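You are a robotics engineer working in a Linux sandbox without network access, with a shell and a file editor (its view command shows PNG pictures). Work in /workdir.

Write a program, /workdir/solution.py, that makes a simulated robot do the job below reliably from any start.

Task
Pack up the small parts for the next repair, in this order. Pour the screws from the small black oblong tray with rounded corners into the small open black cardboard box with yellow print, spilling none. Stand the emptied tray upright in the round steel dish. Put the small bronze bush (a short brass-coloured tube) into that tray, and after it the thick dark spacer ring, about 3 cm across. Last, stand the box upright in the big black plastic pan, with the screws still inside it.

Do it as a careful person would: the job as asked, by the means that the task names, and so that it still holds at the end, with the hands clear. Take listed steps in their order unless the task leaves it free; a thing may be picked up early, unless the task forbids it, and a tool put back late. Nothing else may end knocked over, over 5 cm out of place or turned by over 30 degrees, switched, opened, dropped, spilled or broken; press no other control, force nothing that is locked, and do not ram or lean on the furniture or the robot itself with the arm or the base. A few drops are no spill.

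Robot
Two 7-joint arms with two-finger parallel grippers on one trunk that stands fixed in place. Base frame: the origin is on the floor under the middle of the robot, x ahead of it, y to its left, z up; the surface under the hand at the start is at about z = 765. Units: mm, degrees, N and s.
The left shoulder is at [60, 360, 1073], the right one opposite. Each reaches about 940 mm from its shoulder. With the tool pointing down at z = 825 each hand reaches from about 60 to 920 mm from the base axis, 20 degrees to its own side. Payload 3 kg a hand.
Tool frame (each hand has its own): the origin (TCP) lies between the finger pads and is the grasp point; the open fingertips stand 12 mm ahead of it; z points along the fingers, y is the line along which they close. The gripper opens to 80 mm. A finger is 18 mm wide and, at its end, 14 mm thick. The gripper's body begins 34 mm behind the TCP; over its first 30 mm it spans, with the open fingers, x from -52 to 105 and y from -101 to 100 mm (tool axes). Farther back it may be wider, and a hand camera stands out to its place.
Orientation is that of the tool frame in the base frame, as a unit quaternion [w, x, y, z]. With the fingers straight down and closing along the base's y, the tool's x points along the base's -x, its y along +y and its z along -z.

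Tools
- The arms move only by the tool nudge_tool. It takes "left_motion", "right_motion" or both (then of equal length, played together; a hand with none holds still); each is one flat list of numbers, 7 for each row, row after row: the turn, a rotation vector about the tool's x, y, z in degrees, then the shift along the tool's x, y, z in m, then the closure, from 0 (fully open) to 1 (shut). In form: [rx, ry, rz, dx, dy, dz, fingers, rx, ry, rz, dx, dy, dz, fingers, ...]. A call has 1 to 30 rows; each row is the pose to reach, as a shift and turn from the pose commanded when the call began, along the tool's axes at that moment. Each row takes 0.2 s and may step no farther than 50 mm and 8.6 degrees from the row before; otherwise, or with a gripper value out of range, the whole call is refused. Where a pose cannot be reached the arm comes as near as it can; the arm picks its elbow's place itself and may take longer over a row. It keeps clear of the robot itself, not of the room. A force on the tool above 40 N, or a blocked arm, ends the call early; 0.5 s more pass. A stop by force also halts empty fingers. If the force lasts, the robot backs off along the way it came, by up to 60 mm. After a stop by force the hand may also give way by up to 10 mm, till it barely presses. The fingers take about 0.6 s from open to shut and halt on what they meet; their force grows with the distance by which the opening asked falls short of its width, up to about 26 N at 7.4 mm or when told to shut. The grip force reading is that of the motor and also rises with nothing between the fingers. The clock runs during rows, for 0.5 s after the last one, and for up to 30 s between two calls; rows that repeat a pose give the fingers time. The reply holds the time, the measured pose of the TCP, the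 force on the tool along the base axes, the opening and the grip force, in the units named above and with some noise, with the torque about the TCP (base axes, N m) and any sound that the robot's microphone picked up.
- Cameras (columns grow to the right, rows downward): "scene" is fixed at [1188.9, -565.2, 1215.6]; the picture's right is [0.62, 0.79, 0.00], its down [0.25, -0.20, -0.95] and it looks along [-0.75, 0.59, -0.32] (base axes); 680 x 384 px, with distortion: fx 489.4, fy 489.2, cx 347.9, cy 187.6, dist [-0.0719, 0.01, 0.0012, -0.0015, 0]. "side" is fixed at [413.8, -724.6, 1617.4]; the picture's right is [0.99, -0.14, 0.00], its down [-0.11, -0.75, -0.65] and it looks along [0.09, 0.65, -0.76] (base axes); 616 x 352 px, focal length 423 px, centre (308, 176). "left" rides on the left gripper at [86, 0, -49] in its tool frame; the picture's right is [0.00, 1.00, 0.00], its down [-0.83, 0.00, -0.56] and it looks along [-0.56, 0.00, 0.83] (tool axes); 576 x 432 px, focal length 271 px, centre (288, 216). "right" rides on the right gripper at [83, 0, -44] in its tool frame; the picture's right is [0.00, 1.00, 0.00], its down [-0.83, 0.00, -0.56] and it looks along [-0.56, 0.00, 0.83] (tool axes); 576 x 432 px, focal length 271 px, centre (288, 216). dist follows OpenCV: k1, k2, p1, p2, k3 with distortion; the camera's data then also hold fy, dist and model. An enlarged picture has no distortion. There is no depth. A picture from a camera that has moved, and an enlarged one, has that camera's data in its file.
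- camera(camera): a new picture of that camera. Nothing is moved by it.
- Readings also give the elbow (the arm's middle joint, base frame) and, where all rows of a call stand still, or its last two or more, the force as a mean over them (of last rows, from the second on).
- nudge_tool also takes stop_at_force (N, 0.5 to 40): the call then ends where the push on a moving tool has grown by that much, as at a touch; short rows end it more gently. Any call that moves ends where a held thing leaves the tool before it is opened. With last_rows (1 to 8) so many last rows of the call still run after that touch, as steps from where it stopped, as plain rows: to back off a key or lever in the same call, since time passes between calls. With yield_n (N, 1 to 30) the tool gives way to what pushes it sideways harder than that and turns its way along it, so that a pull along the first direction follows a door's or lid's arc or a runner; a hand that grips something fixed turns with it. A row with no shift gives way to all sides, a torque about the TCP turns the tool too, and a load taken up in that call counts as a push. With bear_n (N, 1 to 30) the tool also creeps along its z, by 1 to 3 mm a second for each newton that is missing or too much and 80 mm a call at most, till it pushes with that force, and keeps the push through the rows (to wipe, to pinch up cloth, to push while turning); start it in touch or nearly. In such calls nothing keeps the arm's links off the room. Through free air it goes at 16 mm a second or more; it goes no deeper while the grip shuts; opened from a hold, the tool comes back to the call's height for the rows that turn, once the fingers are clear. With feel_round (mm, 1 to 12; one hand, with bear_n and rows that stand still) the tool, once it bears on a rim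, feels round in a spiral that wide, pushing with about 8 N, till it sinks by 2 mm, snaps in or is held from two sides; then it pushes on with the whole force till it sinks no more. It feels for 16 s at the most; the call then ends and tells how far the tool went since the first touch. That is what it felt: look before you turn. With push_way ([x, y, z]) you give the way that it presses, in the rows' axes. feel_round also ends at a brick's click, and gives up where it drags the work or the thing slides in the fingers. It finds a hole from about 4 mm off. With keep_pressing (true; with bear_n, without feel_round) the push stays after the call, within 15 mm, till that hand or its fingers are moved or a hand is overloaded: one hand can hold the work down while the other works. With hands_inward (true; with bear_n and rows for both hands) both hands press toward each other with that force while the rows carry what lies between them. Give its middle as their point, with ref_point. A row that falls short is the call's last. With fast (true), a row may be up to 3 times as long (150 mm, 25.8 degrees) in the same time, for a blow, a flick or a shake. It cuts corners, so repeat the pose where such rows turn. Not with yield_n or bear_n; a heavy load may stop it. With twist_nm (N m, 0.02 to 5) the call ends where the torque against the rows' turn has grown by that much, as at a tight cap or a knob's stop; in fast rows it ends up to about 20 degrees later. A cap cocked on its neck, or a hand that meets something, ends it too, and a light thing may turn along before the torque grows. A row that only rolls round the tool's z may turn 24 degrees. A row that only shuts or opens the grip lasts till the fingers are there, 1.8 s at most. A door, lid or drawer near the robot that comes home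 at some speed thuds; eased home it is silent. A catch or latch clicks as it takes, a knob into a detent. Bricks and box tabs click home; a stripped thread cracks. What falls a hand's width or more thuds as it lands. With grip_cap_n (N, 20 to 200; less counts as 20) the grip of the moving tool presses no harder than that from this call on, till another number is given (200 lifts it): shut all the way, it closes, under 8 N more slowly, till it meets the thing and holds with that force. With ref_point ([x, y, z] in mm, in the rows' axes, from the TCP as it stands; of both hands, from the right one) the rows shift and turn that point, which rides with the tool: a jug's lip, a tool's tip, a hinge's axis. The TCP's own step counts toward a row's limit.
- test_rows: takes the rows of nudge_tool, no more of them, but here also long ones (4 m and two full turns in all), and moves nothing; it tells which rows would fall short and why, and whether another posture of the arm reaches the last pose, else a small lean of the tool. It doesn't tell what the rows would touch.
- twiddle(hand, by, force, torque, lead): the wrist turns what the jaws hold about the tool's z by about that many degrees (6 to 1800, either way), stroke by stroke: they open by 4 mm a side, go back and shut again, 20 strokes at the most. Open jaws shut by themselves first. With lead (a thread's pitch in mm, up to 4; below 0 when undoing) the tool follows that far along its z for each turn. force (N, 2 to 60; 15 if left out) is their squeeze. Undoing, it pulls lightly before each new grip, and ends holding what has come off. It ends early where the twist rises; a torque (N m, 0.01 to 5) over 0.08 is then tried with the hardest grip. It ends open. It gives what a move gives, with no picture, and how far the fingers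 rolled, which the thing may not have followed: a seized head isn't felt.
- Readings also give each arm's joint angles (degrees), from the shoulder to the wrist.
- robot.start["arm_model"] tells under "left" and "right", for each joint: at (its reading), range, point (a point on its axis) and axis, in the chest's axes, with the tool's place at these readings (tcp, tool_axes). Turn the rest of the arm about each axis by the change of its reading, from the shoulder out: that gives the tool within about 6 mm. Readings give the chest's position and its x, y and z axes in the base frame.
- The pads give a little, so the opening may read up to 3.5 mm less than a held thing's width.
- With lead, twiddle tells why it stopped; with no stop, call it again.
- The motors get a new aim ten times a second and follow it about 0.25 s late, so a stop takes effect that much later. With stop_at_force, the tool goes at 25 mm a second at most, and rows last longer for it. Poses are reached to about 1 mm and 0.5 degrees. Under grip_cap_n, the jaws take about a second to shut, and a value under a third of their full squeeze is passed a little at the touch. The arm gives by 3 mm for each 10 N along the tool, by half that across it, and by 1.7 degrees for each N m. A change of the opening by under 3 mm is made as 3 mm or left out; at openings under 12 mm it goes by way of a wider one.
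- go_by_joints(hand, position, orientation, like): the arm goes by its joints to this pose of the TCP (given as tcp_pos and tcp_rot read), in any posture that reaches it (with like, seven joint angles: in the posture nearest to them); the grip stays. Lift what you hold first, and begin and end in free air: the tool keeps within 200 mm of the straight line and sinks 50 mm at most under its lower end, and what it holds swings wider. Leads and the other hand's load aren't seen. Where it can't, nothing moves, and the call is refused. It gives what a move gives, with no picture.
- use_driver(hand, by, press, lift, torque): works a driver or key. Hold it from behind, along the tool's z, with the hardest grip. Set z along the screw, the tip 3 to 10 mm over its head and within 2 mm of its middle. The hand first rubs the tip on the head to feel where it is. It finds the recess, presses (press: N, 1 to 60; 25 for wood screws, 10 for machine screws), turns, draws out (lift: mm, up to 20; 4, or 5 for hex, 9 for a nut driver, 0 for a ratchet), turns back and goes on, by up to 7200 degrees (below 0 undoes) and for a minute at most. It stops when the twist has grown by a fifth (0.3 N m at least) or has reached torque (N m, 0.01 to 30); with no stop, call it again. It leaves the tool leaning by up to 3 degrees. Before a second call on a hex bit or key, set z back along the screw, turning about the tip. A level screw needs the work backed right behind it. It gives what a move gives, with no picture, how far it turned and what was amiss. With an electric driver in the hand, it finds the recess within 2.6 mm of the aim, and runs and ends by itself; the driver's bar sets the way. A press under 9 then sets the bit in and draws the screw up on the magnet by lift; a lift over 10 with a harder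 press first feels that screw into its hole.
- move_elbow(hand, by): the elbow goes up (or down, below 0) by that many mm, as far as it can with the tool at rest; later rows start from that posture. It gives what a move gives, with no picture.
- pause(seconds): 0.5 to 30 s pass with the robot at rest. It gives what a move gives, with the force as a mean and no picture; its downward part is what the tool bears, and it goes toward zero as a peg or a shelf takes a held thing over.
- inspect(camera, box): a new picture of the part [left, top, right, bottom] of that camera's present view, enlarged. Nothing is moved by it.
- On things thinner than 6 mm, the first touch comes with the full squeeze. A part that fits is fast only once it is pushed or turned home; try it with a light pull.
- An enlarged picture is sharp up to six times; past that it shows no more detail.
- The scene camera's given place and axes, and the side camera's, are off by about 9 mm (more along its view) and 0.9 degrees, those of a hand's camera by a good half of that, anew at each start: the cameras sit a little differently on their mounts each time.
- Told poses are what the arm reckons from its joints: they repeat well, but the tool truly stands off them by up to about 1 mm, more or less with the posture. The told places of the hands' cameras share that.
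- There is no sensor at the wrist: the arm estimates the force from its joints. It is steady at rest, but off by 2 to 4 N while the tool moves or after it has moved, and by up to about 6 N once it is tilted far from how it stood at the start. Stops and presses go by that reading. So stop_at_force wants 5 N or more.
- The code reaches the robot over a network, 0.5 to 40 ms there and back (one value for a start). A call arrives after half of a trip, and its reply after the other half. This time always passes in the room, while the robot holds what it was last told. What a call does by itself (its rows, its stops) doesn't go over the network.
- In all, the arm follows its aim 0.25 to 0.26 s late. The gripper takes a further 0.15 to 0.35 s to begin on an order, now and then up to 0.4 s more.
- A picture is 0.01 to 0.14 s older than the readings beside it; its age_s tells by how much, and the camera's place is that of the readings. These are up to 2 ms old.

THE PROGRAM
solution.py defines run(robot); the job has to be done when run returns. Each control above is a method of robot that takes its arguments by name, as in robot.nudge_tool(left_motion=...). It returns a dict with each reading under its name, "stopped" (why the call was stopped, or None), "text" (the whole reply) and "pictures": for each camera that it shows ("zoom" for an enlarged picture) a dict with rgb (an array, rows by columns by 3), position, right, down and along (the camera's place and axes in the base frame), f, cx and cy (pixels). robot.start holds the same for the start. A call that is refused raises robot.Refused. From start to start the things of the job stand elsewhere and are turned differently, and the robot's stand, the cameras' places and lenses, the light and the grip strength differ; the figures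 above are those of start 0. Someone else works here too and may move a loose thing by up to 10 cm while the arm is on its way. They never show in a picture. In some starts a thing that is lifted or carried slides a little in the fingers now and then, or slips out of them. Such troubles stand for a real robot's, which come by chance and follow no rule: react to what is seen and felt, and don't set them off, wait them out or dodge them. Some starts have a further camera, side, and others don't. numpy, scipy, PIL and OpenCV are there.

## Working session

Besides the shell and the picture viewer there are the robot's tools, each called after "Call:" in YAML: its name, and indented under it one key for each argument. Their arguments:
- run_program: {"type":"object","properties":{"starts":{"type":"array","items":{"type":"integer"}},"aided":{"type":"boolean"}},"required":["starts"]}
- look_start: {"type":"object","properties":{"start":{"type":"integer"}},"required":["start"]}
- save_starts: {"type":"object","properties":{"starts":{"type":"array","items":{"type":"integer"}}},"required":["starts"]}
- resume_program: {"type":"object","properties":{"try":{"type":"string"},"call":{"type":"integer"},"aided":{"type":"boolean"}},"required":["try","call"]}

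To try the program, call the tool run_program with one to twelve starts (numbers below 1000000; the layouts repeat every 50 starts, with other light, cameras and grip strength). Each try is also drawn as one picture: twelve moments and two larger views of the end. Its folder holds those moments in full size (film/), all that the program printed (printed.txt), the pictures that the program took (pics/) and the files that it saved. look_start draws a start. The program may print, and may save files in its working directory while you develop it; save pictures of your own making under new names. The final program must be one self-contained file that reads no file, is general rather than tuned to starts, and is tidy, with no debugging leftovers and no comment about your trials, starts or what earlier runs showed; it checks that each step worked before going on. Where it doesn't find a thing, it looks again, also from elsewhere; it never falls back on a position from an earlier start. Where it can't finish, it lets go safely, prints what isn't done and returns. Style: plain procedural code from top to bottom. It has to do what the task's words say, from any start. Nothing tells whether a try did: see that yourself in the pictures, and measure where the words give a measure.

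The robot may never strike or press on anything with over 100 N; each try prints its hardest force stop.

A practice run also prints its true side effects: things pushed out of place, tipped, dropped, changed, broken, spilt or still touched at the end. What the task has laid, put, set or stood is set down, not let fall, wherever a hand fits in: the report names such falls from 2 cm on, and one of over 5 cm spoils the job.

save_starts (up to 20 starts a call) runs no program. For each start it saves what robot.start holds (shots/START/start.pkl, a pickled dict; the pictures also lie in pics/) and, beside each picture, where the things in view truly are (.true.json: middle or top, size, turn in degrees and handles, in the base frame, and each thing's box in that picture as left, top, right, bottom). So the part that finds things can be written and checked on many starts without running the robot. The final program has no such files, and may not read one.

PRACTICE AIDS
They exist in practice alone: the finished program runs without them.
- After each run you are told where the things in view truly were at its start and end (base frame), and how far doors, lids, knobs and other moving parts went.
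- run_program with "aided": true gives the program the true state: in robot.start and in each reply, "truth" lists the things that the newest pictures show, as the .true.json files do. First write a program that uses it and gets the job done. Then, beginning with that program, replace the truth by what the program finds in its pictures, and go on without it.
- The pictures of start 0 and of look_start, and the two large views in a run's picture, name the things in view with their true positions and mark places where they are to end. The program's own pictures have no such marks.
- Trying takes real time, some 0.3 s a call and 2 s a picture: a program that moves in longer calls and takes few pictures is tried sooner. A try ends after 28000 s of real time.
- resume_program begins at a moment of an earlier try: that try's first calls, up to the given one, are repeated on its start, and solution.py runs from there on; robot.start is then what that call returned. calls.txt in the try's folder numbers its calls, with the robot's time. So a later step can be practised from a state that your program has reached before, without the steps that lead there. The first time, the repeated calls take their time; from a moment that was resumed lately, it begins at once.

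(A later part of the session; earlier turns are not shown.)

Call:
run_program:
  starts: [144,146,149,164,139,101,130]
  aided: true

```text
start 144: the program ran to its end; ended at 308 s after 175 calls; force stops 0; side effects: none; picture: runs/034_start144/film.png
truly, at the start (base frame, mm): screw tray middle [850.0, 24.0, 776.0], turned -28.0 degrees; box of wood screws middle [267.0, -175.0, 786.0], turned -79.0 degrees; screw middle [838.0, 22.0, 772.0], turned -4.0 degrees; screw middle [858.0, 30.0, 772.0], turned 146.0 degrees; screw middle [874.0, 9.0, 772.0], turned 46.0 degrees; steel parts dish middle [298.0, 91.0, 781.0], turned -6.0 degrees; bronze bush middle [311.0, -54.0, 769.0], turned -5.0 degrees; spacer ring middle [385.0, 374.0, 766.0], turned 19.0 degrees; drain pan middle [312.0, -496.0, 789.0], turned -88.0 degrees; compressor shaft middle [576.0, 254.0, 878.0], turned to -0.0 degrees (shut 0.0, open 360.0); compressor middle [580.0, 261.0, 820.0], turned -90.0 degrees; cold chisel middle [629.0, 184.0, 770.0], turned 1.0 degrees; short socket middle [715.0, 161.0, 776.0], turned 5.0 degrees; 8 mm spanner middle [661.0, 124.0, 767.0], turned 147.0 degrees; hook pick middle [597.0, 119.0, 769.0], turned -32.0 degrees; socket wrench middle [534.0, 150.0, 768.0], turned 4.0 degrees
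truly, at the end (base frame, mm): screw tray middle [296.0, 90.0, 785.0], turned -21.0 degrees; box of wood screws middle [311.0, -494.0, 790.0], turned -73.0 degrees; screw middle [327.0, -515.0, 770.0], turned -118.0 degrees; screw middle [312.0, -511.0, 770.0], turned -169.0 degrees; steel parts dish middle [298.0, 91.0, 781.0], turned -6.0 degrees; bronze bush middle [328.0, 77.0, 787.0], turned -54.0 degrees; spacer ring middle [287.0, 93.0, 784.0], turned -132.0 degrees; drain pan middle [312.0, -496.0, 789.0], turned -88.0 degrees
truly, parts that move: compressor shaft turns from 0 (shut) to 360 (open) degrees: -0 at the start, -0 to -0 on the way, -0 at the end; puller left jaw turns from -8 (shut) to 30 (open) degrees: -0 at the start, -0 to -0 on the way, -0 at the end; straight circlip pliers handle turns from 0 (shut) to 32 (open) degrees: 0 at the start, 0 to 0 on the way, 0 at the end; long nose pliers handle turns from 0 (shut) to 32 (open) degrees: 0 at the start, 0 to 0 on the way, 0 at the end; puller tip slides from -50 (shut) to 20 (open) mm: -0 at the start, -0 to -0 on the way, -0 at the end; puller right jaw turns from -8 (shut) to 30 (open) degrees: -0 at the start, -0 to -0 on the way, 0 at the end; puller screw turns from 0 (shut) to 360 (open) degrees: -0 at the start, -0 to -0 on the way, -0 at the end
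box left 39 ; tray right 34 ; bush left 16 ;  err dish locate [-2.7 -2.9  0. ] tilt 0 0
ring right 16 ; box right 72 ; The job is done.
END (-2, -1, 25, 0) (35, -1, 13, 0) (-9, 0, 10, 0) (-2, -1, 30, 0)

start 146: the program ran to its end; ended at 292 s after 174 calls; force stops 0; side effects: none; picture: runs/034_start146/film.png
truly, at the start (base frame, mm): screw tray middle [850.0, 24.0, 776.0], turned -28.0 degrees; box of wood screws middle [321.0, -131.0, 786.0], turned 157.0 degrees; steel parts dish middle [303.0, 158.0, 781.0], turned -120.0 degrees; bronze bush middle [456.0, -8.0, 769.0], turned -128.0 degrees; spacer ring middle [361.0, 373.0, 766.0], turned 172.0 degrees; drain pan middle [341.0, -433.0, 789.0], turned -149.0 degrees; compressor shaft middle [576.0, 254.0, 878.0], turned to -0.0 degrees (shut 0.0, open 360.0); compressor middle [580.0, 261.0, 820.0], turned -90.0 degrees; screwdriver middle [670.0, -151.0, 778.0], turned 17.0 degrees; cold chisel middle [629.0, 183.0, 770.0], turned 1.0 degrees; socket wrench middle [534.0, 150.0, 768.0], turned 4.0 degrees; short socket middle [715.0, 161.0, 776.0], turned 5.0 degrees; clutch plate middle [744.0, 286.0, 775.0], turned -80.0 degrees; 8 mm spanner middle [661.0, 124.0, 767.0], turned 147.0 degrees; hook pick middle [597.0, 119.0, 769.0], turned -32.0 degrees; long nose pliers handle middle [682.0, -178.0, 770.0], turned to 0.0 degrees (shut 0.0, open 32.0)
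truly, at the end (base frame, mm): screw tray middle [302.0, 157.0, 785.0], turned 0.0 degrees; box of wood screws middle [359.0, -423.0, 790.0], turned -149.0 degrees; steel parts dish middle [303.0, 158.0, 781.0], turned -120.0 degrees; bronze bush middle [336.0, 158.0, 787.0], turned -123.0 degrees; spacer ring middle [292.0, 159.0, 784.0], turned -77.0 degrees; drain pan middle [341.0, -433.0, 789.0], turned -149.0 degrees
truly, parts that move: compressor shaft turns from 0 (shut) to 360 (open) degrees: -0 at the start, -0 to -0 on the way, -0 at the end; long nose pliers handle turns from 0 (shut) to 32 (open) degrees: 0 at the start, 0 to 0 on the way, 0 at the end; puller left jaw turns from -8 (shut) to 30 (open) degrees: -0 at the start, -0 to -0 on the way, -0 at the end; straight circlip pliers handle turns from 0 (shut) to 32 (open) degrees: 0 at the start, 0 to 0 on the way, 0 at the end; puller tip slides from -50 (shut) to 20 (open) mm: -0 at the start, -0 to -0 on the way, -0 at the end; puller right jaw turns from -8 (shut) to 30 (open) degrees: -0 at the start, -0 to -0 on the way, -0 at the end; puller screw turns from 0 (shut) to 360 (open) degrees: -0 at the start, -0 to -0 on the way, -0 at the end; second case latch turns from 0 (shut) to 100 (open) degrees: -0 at the start, -0 to -0 on the way, -0 at the end
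box left 36 ; tray right 34 ; bush right 15 ; ring right 15 ; box right 44 ; The job is done.
END (1, 0, 25, 0) (34, 1, 13, 0) (-10, 2, 10, 0) (-21, 1, 30, 0)

start 149: the program ran to its end; ended at 325 s after 175 calls; force stops 0; side effects: none; picture: runs/034_start149/film.png
truly, at the start (base frame, mm): screw tray middle [900.0, 124.0, 776.0], turned -28.0 degrees; box of wood screws middle [487.0, -48.0, 786.0], turned 3.0 degrees; screw middle [888.0, 122.0, 772.0], turned -4.0 degrees; screw middle [924.0, 109.0, 772.0], turned 46.0 degrees; steel parts dish middle [361.0, 354.0, 781.0], turned -129.0 degrees; bronze bush middle [280.0, 108.0, 769.0], turned 125.0 degrees; spacer ring middle [465.0, 549.0, 766.0], turned 47.0 degrees; drain pan middle [508.0, -382.0, 789.0], turned 32.0 degrees; compressor shaft middle [626.0, 354.0, 878.0], turned to -0.0 degrees (shut 0.0, open 360.0); screwdriver middle [720.0, -51.0, 778.0], turned 17.0 degrees; compressor middle [630.0, 361.0, 820.0], turned -90.0 degrees; long nose pliers handle middle [732.0, -78.0, 770.0], turned to 0.0 degrees (shut 0.0, open 32.0); long nose pliers middle [745.0, -91.0, 770.0], turned 14.0 degrees; deep socket middle [692.0, 56.0, 773.0], turned -129.0 degrees; extension bar middle [664.0, 94.0, 770.0], turned -164.0 degrees; socket wrench middle [584.0, 250.0, 768.0], turned 4.0 degrees
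truly, at the end (base frame, mm): screw tray middle [364.0, 353.0, 785.0], turned 160.0 degrees; box of wood screws middle [507.0, -384.0, 790.0], turned 32.0 degrees; screw middle [555.0, -382.0, 770.0], turned -14.0 degrees; screw middle [519.0, -403.0, 770.0], turned -110.0 degrees; screw middle [536.0, -378.0, 770.0], turned 22.0 degrees; screw middle [502.0, -400.0, 770.0], turned -87.0 degrees; steel parts dish middle [361.0, 354.0, 781.0], turned -129.0 degrees; bronze bush middle [332.0, 364.0, 787.0], turned -166.0 degrees; spacer ring middle [375.0, 351.0, 784.0], turned -6.0 degrees; drain pan middle [508.0, -382.0, 789.0], turned 32.0 degrees
truly, parts that move: compressor shaft turns from 0 (shut) to 360 (open) degrees: -0 at the start, -0 to -0 on the way, -0 at the end; long nose pliers handle turns from 0 (shut) to 32 (open) degrees: 0 at the start, 0 to 0 on the way, 0 at the end; puller tip slides from -50 (shut) to 20 (open) mm: -0 at the start, -0 to -0 on the way, -0 at the end; puller left jaw turns from -8 (shut) to 30 (open) degrees: -0 at the start, -0 to -0 on the way, 0 at the end; puller right jaw turns from -8 (shut) to 30 (open) degrees: -0 at the start, -0 to -0 on the way, -0 at the end; puller screw turns from 0 (shut) to 360 (open) degrees: -0 at the start, -0 to -0 on the way, -0 at the end; pulley bearing turns from 0 (shut) to 360 (open) degrees: -0 at the start, -0 to -0 on the way, -0 at the end; straight circlip pliers handle turns from 0 (shut) to 32 (open) degrees: 0 at the start, 0 to 0 on the way, 0 at the end
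tray left 203 ;  STOP stopped in row 9 (left hand): the held thing left the tool; the comman 93.4 tray
Trouble: the tray has slipped out of the fingers.
 dropped tray [786.0, 74.0, 792.0] 4 tcp [751.  68. 870.]
tray right 26 ; bush right 15 ; ring left 51 ; box right 18 ; The job is done.
END (-1, 3, 25, 0) (34, 1, 13, 0) (-11, -2, 10, 0) (-2, -1, 30, 0)

start 164: the program ran to its end; ended at 308 s after 175 calls; force stops 0; side effects: none; picture: runs/034_start164/film.png
truly, at the start (base frame, mm): screw tray middle [900.0, -26.0, 776.0], turned -28.0 degrees; box of wood screws middle [306.0, -164.0, 786.0], turned 24.0 degrees; screw middle [888.0, -28.0, 772.0], turned -4.0 degrees; screw middle [924.0, -41.0, 772.0], turned 46.0 degrees; steel parts dish middle [418.0, 250.0, 781.0], turned 169.0 degrees; bronze bush middle [423.0, -45.0, 769.0], turned 143.0 degrees; spacer ring middle [279.0, 226.0, 766.0], turned 99.0 degrees; drain pan middle [425.0, -488.0, 789.0], turned -8.0 degrees; compressor shaft middle [626.0, 204.0, 878.0], turned to -0.0 degrees (shut 0.0, open 360.0); compressor middle [630.0, 211.0, 820.0], turned -90.0 degrees; socket wrench middle [584.0, 100.0, 768.0], turned 4.0 degrees; cold chisel middle [679.0, 134.0, 770.0], turned 1.0 degrees; hook pick middle [647.0, 69.0, 769.0], turned -32.0 degrees; 8 mm spanner middle [711.0, 74.0, 767.0], turned 147.0 degrees; short socket middle [765.0, 111.0, 776.0], turned 5.0 degrees
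truly, at the end (base frame, mm): screw tray middle [419.0, 250.0, 785.0], turned 79.0 degrees; box of wood screws middle [424.0, -486.0, 790.0], turned -9.0 degrees; screw middle [404.0, -474.0, 770.0], turned 102.0 degrees; screw middle [432.0, -491.0, 770.0], turned -5.0 degrees; screw middle [420.0, -485.0, 770.0], turned 81.0 degrees; screw middle [415.0, -458.0, 770.0], turned 21.0 degrees; steel parts dish middle [418.0, 250.0, 781.0], turned 169.0 degrees; bronze bush middle [414.0, 216.0, 787.0], turned 112.0 degrees; spacer ring middle [421.0, 261.0, 784.0], turned 108.0 degrees; drain pan middle [425.0, -488.0, 789.0], turned -8.0 degrees
truly, parts that move: compressor shaft turns from 0 (shut) to 360 (open) degrees: -0 at the start, -0 to -0 on the way, -0 at the end; long nose pliers handle turns from 0 (shut) to 32 (open) degrees: 0 at the start, 0 to 0 on the way, 0 at the end; puller tip slides from -50 (shut) to 20 (open) mm: -0 at the start, -0 to -0 on the way, 0 at the end; puller right jaw turns from -8 (shut) to 30 (open) degrees: -0 at the start, -0 to -0 on the way, 0 at the end; puller left jaw turns from -8 (shut) to 30 (open) degrees: -0 at the start, -0 to 0.1 on the way, 0.1 at the end; puller screw turns from 0 (shut) to 360 (open) degrees: -0 at the start, -0 to -0 on the way, 0 at the end; straight circlip pliers handle turns from 0 (shut) to 32 (open) degrees: 0 at the start, 0 to 0 on the way, 0 at the end
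box left 47 ; tray left 44 ;  err dish locate [-0.5 -4.8  0. ] tilt 0 0
bush right 13 ; ring right 12 ; box right 17 ; The job is done.
END (-1, 0, 25, 0) (-34, -2, 13, 0) (11, 0, 10, 0) (-1, 2, 30, 0)

start 139: the program ran to its end; ended at 248 s after 149 calls; force stops 0; side effects: none; picture: runs/034_start139/film.png
truly, at the start (base frame, mm): screw tray middle [850.0, 24.0, 776.0], turned -28.0 degrees; box of wood screws middle [405.0, -82.0, 786.0], turned 1.0 degrees; screw middle [838.0, 22.0, 772.0], turned -4.0 degrees; screw middle [874.0, 9.0, 772.0], turned 46.0 degrees; steel parts dish middle [298.0, 113.0, 781.0], turned 98.0 degrees; bronze bush middle [337.0, -1.0, 769.0], turned 113.0 degrees; spacer ring middle [273.0, 301.0, 766.0], turned 132.0 degrees; drain pan middle [305.0, -450.0, 789.0], turned 40.0 degrees; compressor shaft middle [576.0, 254.0, 878.0], turned to -0.0 degrees (shut 0.0, open 360.0); compressor middle [580.0, 261.0, 820.0], turned -90.0 degrees; screwdriver middle [670.0, -151.0, 778.0], turned 17.0 degrees; socket wrench middle [534.0, 150.0, 768.0], turned 4.0 degrees; cold chisel middle [629.0, 183.0, 770.0], turned 1.0 degrees; long nose pliers handle middle [682.0, -178.0, 770.0], turned to 0.0 degrees (shut 0.0, open 32.0); long nose pliers middle [695.0, -191.0, 770.0], turned 14.0 degrees; hook pick middle [597.0, 119.0, 769.0], turned -32.0 degrees
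truly, at the end (base frame, mm): screw tray middle [295.0, 114.0, 785.0], turned -20.0 degrees; box of wood screws middle [320.0, -438.0, 790.0], turned 40.0 degrees; steel parts dish middle [298.0, 113.0, 781.0], turned 98.0 degrees; bronze bush middle [327.0, 101.0, 787.0], turned 103.0 degrees; spacer ring middle [287.0, 118.0, 784.0], turned -178.0 degrees; drain pan middle [305.0, -450.0, 789.0], turned 40.0 degrees
truly, parts that move: compressor shaft turns from 0 (shut) to 360 (open) degrees: -0 at the start, -0 to -0 on the way, -0 at the end; long nose pliers handle turns from 0 (shut) to 32 (open) degrees: 0 at the start, 0 to 0 on the way, 0 at the end; puller left jaw turns from -8 (shut) to 30 (open) degrees: -0 at the start, -0 to 0.1 on the way, 0.1 at the end; straight circlip pliers handle turns from 0 (shut) to 32 (open) degrees: 0 at the start, 0 to 0 on the way, 0 at the end; puller tip slides from -50 (shut) to 20 (open) mm: -0 at the start, -0 to -0 on the way, -0 at the end; puller right jaw turns from -8 (shut) to 30 (open) degrees: -0 at the start, -0 to 0.2 on the way, 0.2 at the end; puller screw turns from 0 (shut) to 360 (open) degrees: -0 at the start, -0 to -0 on the way, -0 at the end
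tray right 39 ; bush right 31 ; ring right 16 ; box right 115 ; The job is done.
END (1, 3, 25, 0) (35, -1, 13, 0) (-9, 1, 10, 0) (19, 0, 30, 0)

start 101: the program ran to its end; ended at 268 s after 154 calls; force stops 0; side effects: none; picture: runs/034_start101/film.png
truly, at the start (base frame, mm): screw tray middle [900.0, 74.0, 776.0], turned -28.0 degrees; box of wood screws middle [415.0, -93.0, 786.0], turned -37.0 degrees; screw middle [875.0, 92.0, 772.0], turned 76.0 degrees; screw middle [908.0, 80.0, 772.0], turned 146.0 degrees; steel parts dish middle [330.0, 154.0, 781.0], turned 33.0 degrees; bronze bush middle [269.0, -29.0, 769.0], turned 63.0 degrees; spacer ring middle [378.0, 474.0, 766.0], turned -35.0 degrees; drain pan middle [461.0, -406.0, 789.0], turned -45.0 degrees; compressor shaft middle [626.0, 304.0, 878.0], turned to -0.0 degrees (shut 0.0, open 360.0); compressor middle [630.0, 311.0, 820.0], turned -90.0 degrees; socket wrench middle [584.0, 200.0, 768.0], turned 4.0 degrees; hook pick middle [647.0, 169.0, 769.0], turned -32.0 degrees; cold chisel middle [679.0, 233.0, 770.0], turned 1.0 degrees; screwdriver middle [720.0, -101.0, 778.0], turned 17.0 degrees; 8 mm spanner middle [711.0, 174.0, 767.0], turned 147.0 degrees; extension bar middle [664.0, 44.0, 770.0], turned -164.0 degrees
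truly, at the end (base frame, mm): screw tray middle [331.0, 153.0, 785.0], turned 120.0 degrees; box of wood screws middle [461.0, -405.0, 790.0], turned -45.0 degrees; screw middle [471.0, -377.0, 774.0], turned 167.0 degrees; screw middle [467.0, -395.0, 770.0], turned 35.0 degrees; screw middle [482.0, -387.0, 770.0], turned -41.0 degrees; steel parts dish middle [330.0, 154.0, 781.0], turned 33.0 degrees; bronze bush middle [348.0, 124.0, 787.0], turned 66.0 degrees; spacer ring middle [327.0, 162.0, 784.0], turned 14.0 degrees; drain pan middle [461.0, -406.0, 789.0], turned -45.0 degrees
truly, parts that move: compressor shaft turns from 0 (shut) to 360 (open) degrees: -0 at the start, -0 to -0 on the way, -0 at the end; puller left jaw turns from -8 (shut) to 30 (open) degrees: -0 at the start, -0 to -0 on the way, 0 at the end; long nose pliers handle turns from 0 (shut) to 32 (open) degrees: 0 at the start, 0 to 0 on the way, 0 at the end; pulley bearing turns from 0 (shut) to 360 (open) degrees: -0 at the start, -0 to -0 on the way, -0 at the end; puller right jaw turns from -8 (shut) to 30 (open) degrees: -0 at the start, -0 to -0 on the way, 0 at the end; puller tip slides from -50 (shut) to 20 (open) mm: -0 at the start, -0 to -0 on the way, 0 at the end; puller screw turns from 0 (shut) to 360 (open) degrees: -0 at the start, -0 to -0 on the way, 0 at the end; straight circlip pliers handle turns from 0 (shut) to 32 (open) degrees: 0 at the start, 0 to 0 on the way, 0 at the end
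tray left 95 ; bush right 14 ; ring left 29 ; box right 17 ; The job is done.
END (0, -1, 25, 0) (-34, 0, 13, 0) (10, -1, 10, 0) (-1, 1, 30, 0)

start 130: the program ran to its end; ended at 301 s after 175 calls; force stops 0; side effects: none; picture: runs/034_start130/film.png
truly, at the start (base frame, mm): screw tray middle [850.0, 74.0, 776.0], turned -28.0 degrees; box of wood screws middle [305.0, -129.0, 786.0], turned -155.0 degrees; screw middle [838.0, 72.0, 772.0], turned -4.0 degrees; steel parts dish middle [360.0, 172.0, 781.0], turned 168.0 degrees; bronze bush middle [274.0, -48.0, 769.0], turned -79.0 degrees; spacer ring middle [423.0, 387.0, 766.0], turned 115.0 degrees; drain pan middle [320.0, -293.0, 789.0], turned 7.0 degrees; compressor shaft middle [576.0, 304.0, 878.0], turned to -0.0 degrees (shut 0.0, open 360.0); compressor middle [580.0, 311.0, 820.0], turned -90.0 degrees; socket wrench middle [534.0, 200.0, 768.0], turned 4.0 degrees; screwdriver middle [670.0, -101.0, 778.0], turned 17.0 degrees; cold chisel middle [629.0, 234.0, 770.0], turned 1.0 degrees; long nose pliers handle middle [682.0, -128.0, 770.0], turned to 0.0 degrees (shut 0.0, open 32.0); long nose pliers middle [695.0, -141.0, 770.0], turned 14.0 degrees; hook pick middle [597.0, 169.0, 769.0], turned -32.0 degrees; club hammer middle [669.0, -194.0, 780.0], turned 6.0 degrees
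truly, at the end (base frame, mm): screw tray middle [361.0, 170.0, 785.0], turned 100.0 degrees; box of wood screws middle [319.0, -294.0, 790.0], turned -173.0 degrees; screw middle [271.0, -270.0, 770.0], turned 19.0 degrees; screw middle [323.0, -268.0, 770.0], turned 113.0 degrees; screw middle [312.0, -280.0, 770.0], turned 147.0 degrees; screw middle [336.0, -281.0, 770.0], turned 8.0 degrees; steel parts dish middle [360.0, 172.0, 781.0], turned 168.0 degrees; bronze bush middle [357.0, 204.0, 787.0], turned 111.0 degrees; spacer ring middle [362.0, 161.0, 784.0], turned 105.0 degrees; drain pan middle [320.0, -293.0, 789.0], turned 7.0 degrees
truly, parts that move: compressor shaft turns from 0 (shut) to 360 (open) degrees: -0 at the start, -0 to -0 on the way, -0 at the end; long nose pliers handle turns from 0 (shut) to 32 (open) degrees: 0 at the start, 0 to 0 on the way, 0 at the end; puller left jaw turns from -8 (shut) to 30 (open) degrees: -0 at the start, -0 to 0.1 on the way, 0.1 at the end; puller tip slides from -50 (shut) to 20 (open) mm: -0 at the start, -0 to -0 on the way, -0 at the end; puller screw turns from 0 (shut) to 360 (open) degrees: -0 at the start, -0 to -0 on the way, -0 at the end; puller right jaw turns from -8 (shut) to 30 (open) degrees: -0 at the start, -0 to 0.4 on the way, 0.4 at the end; pulley bearing turns from 0 (shut) to 360 (open) degrees: -0 at the start, -0 to -0 on the way, -0 at the end; straight circlip pliers handle turns from 0 (shut) to 32 (open) degrees: 0 at the start, 0 to 0 on the way, 0 at the end
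box left 135 ; tray left 112 ; bush left 19 ; ring right 16 ;  err tray locate [-3.  -0.6  0. ] tilt 0 0
box left 17 ; The job is done.
END (-1, 2, 25, 0) (34, -2, 13, 0) (-9, 1, 10, 0) (-1, -1, 30, 0)
```

```bash
cd /workdir && cat mk.sh && ./mk.sh && cp solution.py solution_v3.py && awk 'length>120' solution.py | head && wc -l solution.py && python -m pyflakes solution.py; python -c "import ast;ast.parse(open('solution.py').read())" && grep -n "truth\|open(\|imwrite\|debug\|DEBUG" solution.py | head
```

```text
#!/bin/sh
cd /workdir; cat src/10_head.py src/20_arm.py src/30_see.py src/35_find.py src/40_job.py > solution.py
[ -n "$1" ] && cat src/$1.py >> solution.py
python -m py_compile solution.py
1343 solution.py
python3.13: No module named pyflakes
```

```bash
cd /workdir && sed -n 1,420p solution.py
```

```text
"""Pour the screws into the box, stand the tray in the dish, put the bush and the ring
into the tray and stand the box in the pan.

Units are mm and degrees. A pose is a 4 x 4 matrix in the base frame; a thing's pose has
its origin in the middle of its foot and its x axis along its length.
"""
from functools import cache
from itertools import islice, product

import cv2
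import numpy as np
from numpy.linalg import inv, norm
from scipy.optimize import least_squares
from scipy.spatial.transform import Rotation

MAT = 765.0
TABLE = MAT - 5
FLYING = TABLE + 200
CARRYING = TABLE + 110
TIPPED = 126
UP = np.array([0, 0, 1.0])
MIRROR = {'left': 1, 'right': -1}
CAMERA_ON_TOOL = np.array([85.0, 0, -47])
BENCH = (180, -660), (1020, 660)

# Where a hand's camera looks over the bench from: x, y, height, heading, lean.
LOOKOUTS = ((420, 480, 430, 0, -30), (430, 415, 430, 0, -30), (480, 260, 400, 55, -20), (535, 225, 400, 55, -20),
            (570, 380, 390, -70, -15), (630, 400, 390, -70, -15), (660, 150, 320, -20, 0), (640, 70, 360, 45, -20),
            (400, 110, 390, -30, -28))

# Where a loaded hand steps to see past its load: ahead, aside, up.
SIDESTEPS = ((0, 80, 50), (110, 0, 120), (60, 130, 120), (60, -130, 120), (-70, 120, 100), (-70, -120, 100),
             (-40, 0, 100))

# The rim of each thing: length, width, corner radius, height over the foot, breadth.
RIMS = {
    'tray': (97.3, 48.8, 16, 22.5, 4.4),
    'box': (94.5, 56, 4, 54, 0),
    'dish': (149.5, 149.5, 74.75, 42, 0),
    'pan': (224, 165, 33, 58.5, 0),
    'bush': (17.7, 17.7, 8.85, 18, 4),
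    'ring': (33.6, 33.6, 16.8, 12, 4.8),
}

# The least and the most that tones() may give for each thing.
TONES = {
    'tray': ((-3, -1.5, -.7, -.15), (.3, .9, 0, .12)),
    'box': ((-3, -3, -.45, -.08), (-.3, -.35, .2, .15)),
    'dish': ((-2, -1, -.55, -.1), (.8, .5, .15, .12)),
    'pan': ((-3, -3, -.55, -.1), (-.45, -.5, .1, .1)),
    'bush': ((-3, -1.4, .05, .02), (-.3, .1, .8, .3)),
    'ring': ((-3, -3, -.55, -.15), (-.25, -.45, .03, .04)),
}

PARTS = 'bush', 'ring'

# What each thing is to end in, how high over its foot that container's floor is, and how far
# a load's middle may be off the container's.
HOMES = {'tray': 'dish', 'bush': 'tray', 'ring': 'tray', 'box': 'pan'}
FLOORS = {'dish': 14, 'tray': 4, 'pan': 4}
LEEWAY = {'dish': (16, 16), 'tray': (40, 16), 'pan': (48, 32)}

# The fingers' opening before the grasp and what they read once shut on the thing.
GRIPS = {'tray': (13, 3), 'box': (80, 66), 'bush': (40, 17.5), 'ring': (55, 33)}

# Balls that cover the hand without its fingers, in the tool frame: x, y, z, radius.
HAND = np.array([(x, y, -45, 12) for x in (-9, 9) for y in range(-90, 91, 20)]
                + [(0, y, -80, 28) for y in (-75, -35, 35, 75)]
                + [(90, 0, -60, 22), (-40, 0, -58, 17), (0, 0, -130, 55), (0, 0, -230, 60)], float)

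world = {}


class Trouble(Exception):
    """A step did not work."""


# ---------------------------------------------------------------- geometry

def rot(vector):
    return cv2.Rodrigues(np.radians(np.asarray(vector, float)))[0]


def rotvec(matrix):
    return np.degrees(cv2.Rodrigues(np.array(matrix[:3, :3]))[0].ravel())


def frame(place=(0, 0, 0), turn=(0, 0, 0)):
    pose = np.eye(4)
    pose[:3, :3], pose[:3, 3] = rot(turn), place
    return pose


def upright(place, yaw):
    return frame(place, yaw * UP)


def downward(lean=0.0):
    """The tool with its fingers down, tipped by lean toward +x, and its camera on the -x side."""
    return frame(turn=(0, 180 - lean, 0))


def raised(pose, by):
    return frame(by * UP) @ pose


def at_height(pose, z):
    return raised(pose, z - pose[2, 3])


def yaw_of(pose):
    return np.degrees(np.arctan2(-pose[0, 1], pose[1, 1]))


def tilt_of(pose):
    return np.degrees(np.arccos(np.clip(pose[2, 2], -1, 1)))


def wrap(angle):
    return (angle + 180) % 360 - 180


def apply(pose, points):
    return np.asarray(points) @ pose[:3, :3].T + pose[:3, 3]


def apart(one, other):
    return norm(one[:3, 3] - other[:3, 3])


def divide(poses, step, turn):
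    """The poses after the first, with others between them so that no step is too long."""
    rows = []
    for one, other in zip(poses, poses[1:]):
        shift, swing = (inv(one) @ other)[:3, 3], rotvec(inv(one) @ other)
        count = int(max(norm(shift) / step, norm(swing) / turn)) + 1
        rows += [one @ frame(shift * k / count, swing * k / count) for k in range(1, count + 1)]
    return rows


@cache
def outline(length, width, corner, gap):
    """Points about gap apart round a rounded rectangle, and their outward normals."""
    half = np.array([length / 2 - corner, width / 2 - corner, 0])
    points, normals = [], []
    for quarter, signs in enumerate(((1, 1, 0), (-1, 1, 0), (-1, -1, 0), (1, -1, 0))):
        count = max(1, round(np.pi / 2 * corner / gap))
        for k in range(count):
            normals.append(rot(90 * (quarter + (k + .5) / count) * UP)[:, 0])
            points.append(half * signs + corner * normals[-1])
        out, along, _ = rot(90 * (quarter + 1) * UP).T
        straight = 2 * half[quarter % 2]
        count = round(straight / gap)
        for k in range(count):
            normals.append(out)
            points.append(half * signs + corner * out + (k + .5) / count * straight * along)
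    return np.array(points), np.array(normals)


# ---------------------------------------------------------------- the arms

def call(control, **arguments):
    try:
        reply = getattr(world['robot'], control)(**arguments)
    except world['robot'].Refused as refusal:
        raise Trouble(f'{control} was refused ({refusal})') from None
    if 'left_tcp_pos' in reply:
        world['readings'] = reply
    return reply


def reading(side, name):
    return np.array(world['readings'][f'{side}_{name}'], float)


def tcp(side):
    turn = Rotation.from_quat(np.roll(reading(side, 'tcp_rot'), -1))
    return frame(reading(side, 'tcp_pos'), turn.as_rotvec(degrees=True))


def linkage(side, angles):
    """The joints' axes and points and the tool's pose at these joint angles."""
    start = world['robot'].start
    model = start['arm_model'][side]
    link = frame(start['chest position'])
    link[:3, :3] = np.transpose(start['chest axes'])
    axes, points = [], []
    for axis, point, change in zip(model['axis'], model['point'], angles - np.array(model['at'])):
        axes.append(link[:3, :3] @ axis)
        points.append(apply(link, point))
        joint = frame(turn=change * np.array(axis))
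        joint[:3, 3] = point - joint[:3, :3] @ point
        link = link @ joint
    tool = frame(model['tcp'])
    tool[:3, :3] = np.transpose(model['tool_axes'])
    return np.array(axes), np.array(points), link @ tool


def shoulder(side):
    start = world['robot'].start
    return start['chest position'] + np.array(start['arm_model'][side]['point'][1])


def solve_joints(side, angles, goal, rounds=12):
    """Joint angles near the given ones that bring the tool to the goal, or None."""
    low, high = np.transpose(world['robot'].start['arm_model'][side]['range'])
    for _ in range(rounds):
        axes, points, tool = linkage(side, angles)
        error = np.r_[(goal - tool)[:3, 3] / 5.2, rotvec(goal @ inv(tool))]
        if np.abs(error).max() < .15:
            return angles
        jacobian = np.r_[np.cross(axes, tool[:3, 3] - points).T / 300, axes.T]
        change = jacobian.T @ np.linalg.solve(jacobian @ jacobian.T + 1e-3 * np.eye(6), error)
        angles = np.clip(angles + change / max(1, np.abs(change).max() / 15), low + 3, high - 3)
    return None


def posture(side, goal, twist=0):
    """Joint angles with the elbow up that reach the goal, the first joint turned inward by twist, or None."""
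    model = world['robot'].start['arm_model'][side]
    x, y, _ = apply(goal, -200 * UP) - shoulder(side)
    bearing, middle = np.degrees(np.arctan2(y, x)), np.mean(model['range'][6])
    roll = middle + wrap(MIRROR[side] * (yaw_of(goal) - bearing) - middle)
    return solve_joints(side, np.array([twist - MIRROR[side] * bearing, 10, -twist, 110, 0, 50, roll]), goal, 30)


def rims(*ignored):
    """Points along the rims of the things."""
    return np.concatenate([apply(pose, outline(*RIMS[name][:3], 10)[0] + RIMS[name][3] * UP)
                           for name, pose in world['things'].items() if name not in ignored])


def gaps(middles, tops):
    """How far each of the middles is from the nearest post that ends in one of the tops."""
    offsets = middles[:, None] - tops
    offsets[..., 2] = np.maximum(offsets[..., 2], 0)
    return norm(offsets, axis=2).min(axis=1, initial=1000)


def clearance(side, angles, tops, bulk):
    """How far the arm stays from the mat, the tops and the robot, and a load of that bulk from tall things."""
    axes, points, tool = linkage(side, angles)
    arm = [points[5] + MIRROR[side] * (back * axes[4] - out * axes[5])
           for back, out in ((0, 0), (0, 70), (80, 60), (100, 0), (170, 20), (250, 0))]
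    middles, radii = np.r_[apply(tool, HAND[:, :3]), arm], np.r_[HAND[:, 3], np.full(len(arm), 68)]
    columns = [gaps(middles, [shoulder(other)]) - (85 if other == side else 108) for other in MIRROR]
    room = np.min([gaps(middles, tops), middles[:, 2] - MAT, *columns], axis=0)
    return min((room - radii).min(), gaps(tool[None, :3, 3], world['relief'])[0] - bulk)


def alike(one, other):
    return apart(one, other) < 35 and norm(rotvec(inv(one) @ other)) < 11


def rehearse(side, angles, poses, *handled):
    """The cost of leading the tool through the poses (infinite if it can't) and the last joint angles.

    It grows with the joints' travel and with nearness to things, to the joints' ends, to a
    straight wrist and to poses that have failed before.
    """
    low, high = np.transpose(world['robot'].start['arm_model'][side]['range'])
    tops, bulk = np.r_[rims(*handled), world['relief']], RIMS[handled[0]][0] / 2 + 35
    setbacks = sum(cost for failed, cost in world['failed'][side] if any(alike(failed, pose) for pose in poses[-6:]))
    room, slack, bend, travel = 30, 25, 15, 0
    for pose in divide([linkage(side, angles)[2]] + poses, 60, 16):
        before, angles = angles, solve_joints(side, angles, pose)
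        room = -1 if angles is None else min(room, clearance(side, angles, tops, bulk))
        if room < 0 or setbacks >= 100:
            return np.inf, None
        slack, bend = min(slack, (angles - low).min(), (high - angles).min()), min(bend, angles[5])
        travel += np.abs(angles - before).max()
    return travel / 30 + (30 - room) ** 2 / 20 + (25 - slack) ** 3 / 120 + (15 - bend) ** 2 / 10 + setbacks, angles


def routes(start, goal, height):
    """The ways from start to goal by way of that height, turning one way round or the other."""
    start, end = at_height(start, max(height, start[2, 3])), at_height(goal, max(height, goal[2, 3]))
    short = wrap(yaw_of(goal) - yaw_of(start))
    ways = []
    for swing in [short] + [short - np.copysign(360, short)] * int(abs(short) > 60):
        rest = rotvec(inv(frame(turn=swing * UP) @ start) @ end)
        way = []
        for part in np.linspace(0, 1, 7):
            way.append(frame(turn=part * swing * UP) @ start @ frame(turn=part * rest))
            way[-1][:3, 3] = start[:3, 3] + part * (end - start)[:3, 3]
        ways.append(way + [goal])
    return ways


def rows_of(side, rows):
    """The poses as a flat list of rows; a turn of over 180 degrees keeps its sense."""
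    motion, turn = [], np.zeros(3)
    for row in rows:
        change = inv(tcp(side)) @ row
        short = rotvec(change)
        turn = min(short, short * (1 - 360 / max(norm(short), 1e-9)), key=lambda way: norm(way - turn))
        motion += [*turn, *change[:3, 3] / 1000, world['closure'][side]]
    return [float(number) for number in motion]


def in_reach(side, poses):
    return 'every row is in reach' in call('test_rows', **{side + '_motion': rows_of(side, poses)})['text']


def try_move(side, poses, step=40, turn=7.5, **options):
    """Lead the tool straight through the poses; False if something stopped it."""
    rows = divide([tcp(side)] + poses, step, turn)
    for first in range(0, len(rows), 22):
        motion = {side + '_motion': rows_of(side, rows[first:first + 22])}
        if call('nudge_tool', **motion, **options)['stopped']:
            call('pause', seconds=1)  # Fingers that have lost their load take that long to shut.
            return False
    return apart(tcp(side), poses[-1]) < 5 and norm(rotvec(inv(tcp(side)) @ poses[-1])) < 3


def shun(side, pose, cost=50):
    """Make later plans keep away from a pose of the tool that did not work."""
    world['failed'][side].append((pose, cost))


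def holding():
    return world['held'] is not None and float(reading(world['held']['side'], 'opening')) > 1.3


def check_load():
    if world['held'] and not holding():
        raise Trouble(f"the {world['held']['name']} has slipped out of the fingers")


def move(side, poses, step=40, turn=7.5):
    if not try_move(side, poses, step, turn):
        check_load()
        shun(side, poses[-1])
        raise Trouble(f'the {side} hand did not get where it was sent')


def feel(side, goal, force=7):
    """Go slowly to the goal, stop at a touch, and tell how far short of it the tool is."""
    try_move(side, [goal], step=3, stop_at_force=force)
    return apart(tcp(side), goal)


def set_fingers(side, opening):
    world['closure'][side] = float(np.clip(1 - opening / 80, 0, 1))
    call('nudge_tool', **{side + '_motion': rows_of(side, [tcp(side)] * 3)})
    return float(reading(side, 'opening'))


def by_joints(side, goal, twist=0):
    """Go to the goal by the joints, ending with the elbow up."""
    angles = posture(side, goal, twist)
    if angles is None or tcp(side)[2, 3] < FLYING - 30:
        raise Trouble(f'the {side} hand cannot get there')
    call('go_by_joints', hand=side, position=goal[:3, 3].tolist(), like=angles.tolist(),
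         orientation=np.roll(Rotation.from_matrix(goal[:3, :3]).as_quat(), 1).tolist())


def fly(side, goal, twist=0):
    """Bring the empty hand to the goal from above, if need be by way of the open space ahead."""
    if apart(tcp(side), goal) > 120 or norm(rotvec(inv(tcp(side)) @ goal)) > 30:
        if tcp(side)[2, 3] < FLYING - 10:
            try_move(side, [at_height(tcp(side), FLYING)])
        above = at_height(goal, max(goal[2, 3], FLYING))
        try:
            by_joints(side, above, twist)
        except Trouble:
            shun(side, goal, 15)
            by_joints(side, frame((540, 150 * MIRROR[side], TABLE + 340)) @ downward())
            by_joints(side, above, twist)
    if apart(tcp(side), goal) > 2 or norm(rotvec(inv(tcp(side)) @ goal)) > 2:
        move(side, [goal])


def free_hands():
    return [side for side in MIRROR if not world['held'] or world['held']['side'] != side]


def make_way(working=None):
    """Park the empty hands, all but the working one, out to their sides, with the shoulders facing ahead."""
    for side in free_hands():
        if side != working:
            fly(side, upright((350, 640 * MIRROR[side], TABLE + 420), 40 * MIRROR[side]) @ downward(), 45)


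# ---------------------------------------------------------------- pictures

def view_of(picture, side, margin=3):
    """A hand camera's picture with its told pose and a mask of what the hand does not hide."""
    told = frame(picture['position'])
    told[:3, :3] = np.transpose([picture['right'], picture['down'], picture['along']])
    view = {'side': side, 'rgb': picture['rgb'], 'told': told, 'f': picture['f'],
            'centre': np.array([picture['cx'], picture['cy']]) - .5,
            'free': np.ones(picture['rgb'].shape[:2], np.float32)}
    half = float(reading(side, 'opening')) / 2
    for sign in (1, -1):
        finger = [(x, sign * (half + y), z) for x in (9 + margin, -20) for y, z in
                  ((-margin, 12 + margin), (15 + margin, 12 + margin), (-margin, -8), (30 + margin, -18),
                   (5, -34), (45, -34))]
        hide(view, apply(tcp(side), finger))
    return view


def hide(view, points):
    hull = cv2.convexHull(np.clip(project(view, points), -5000, 5000).astype(np.int32))
    cv2.fillConvexPoly(view['free'], hull, 0)


def camera_pose(view):
    return view['told'] @ world['mount'][view['side']]


def project(view, points):
    seen = apply(inv(camera_pose(view)), points)
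    return view['centre'] + view['f'] * seen[..., :2] / np.maximum(seen[..., 2:], 1)


def sample(image, pixels):
    """The image's values at a two-dimensional array of pixels; zero outside the picture."""
    return cv2.remap(image, np.float32(pixels), None, cv2.INTER_LINEAR)
```

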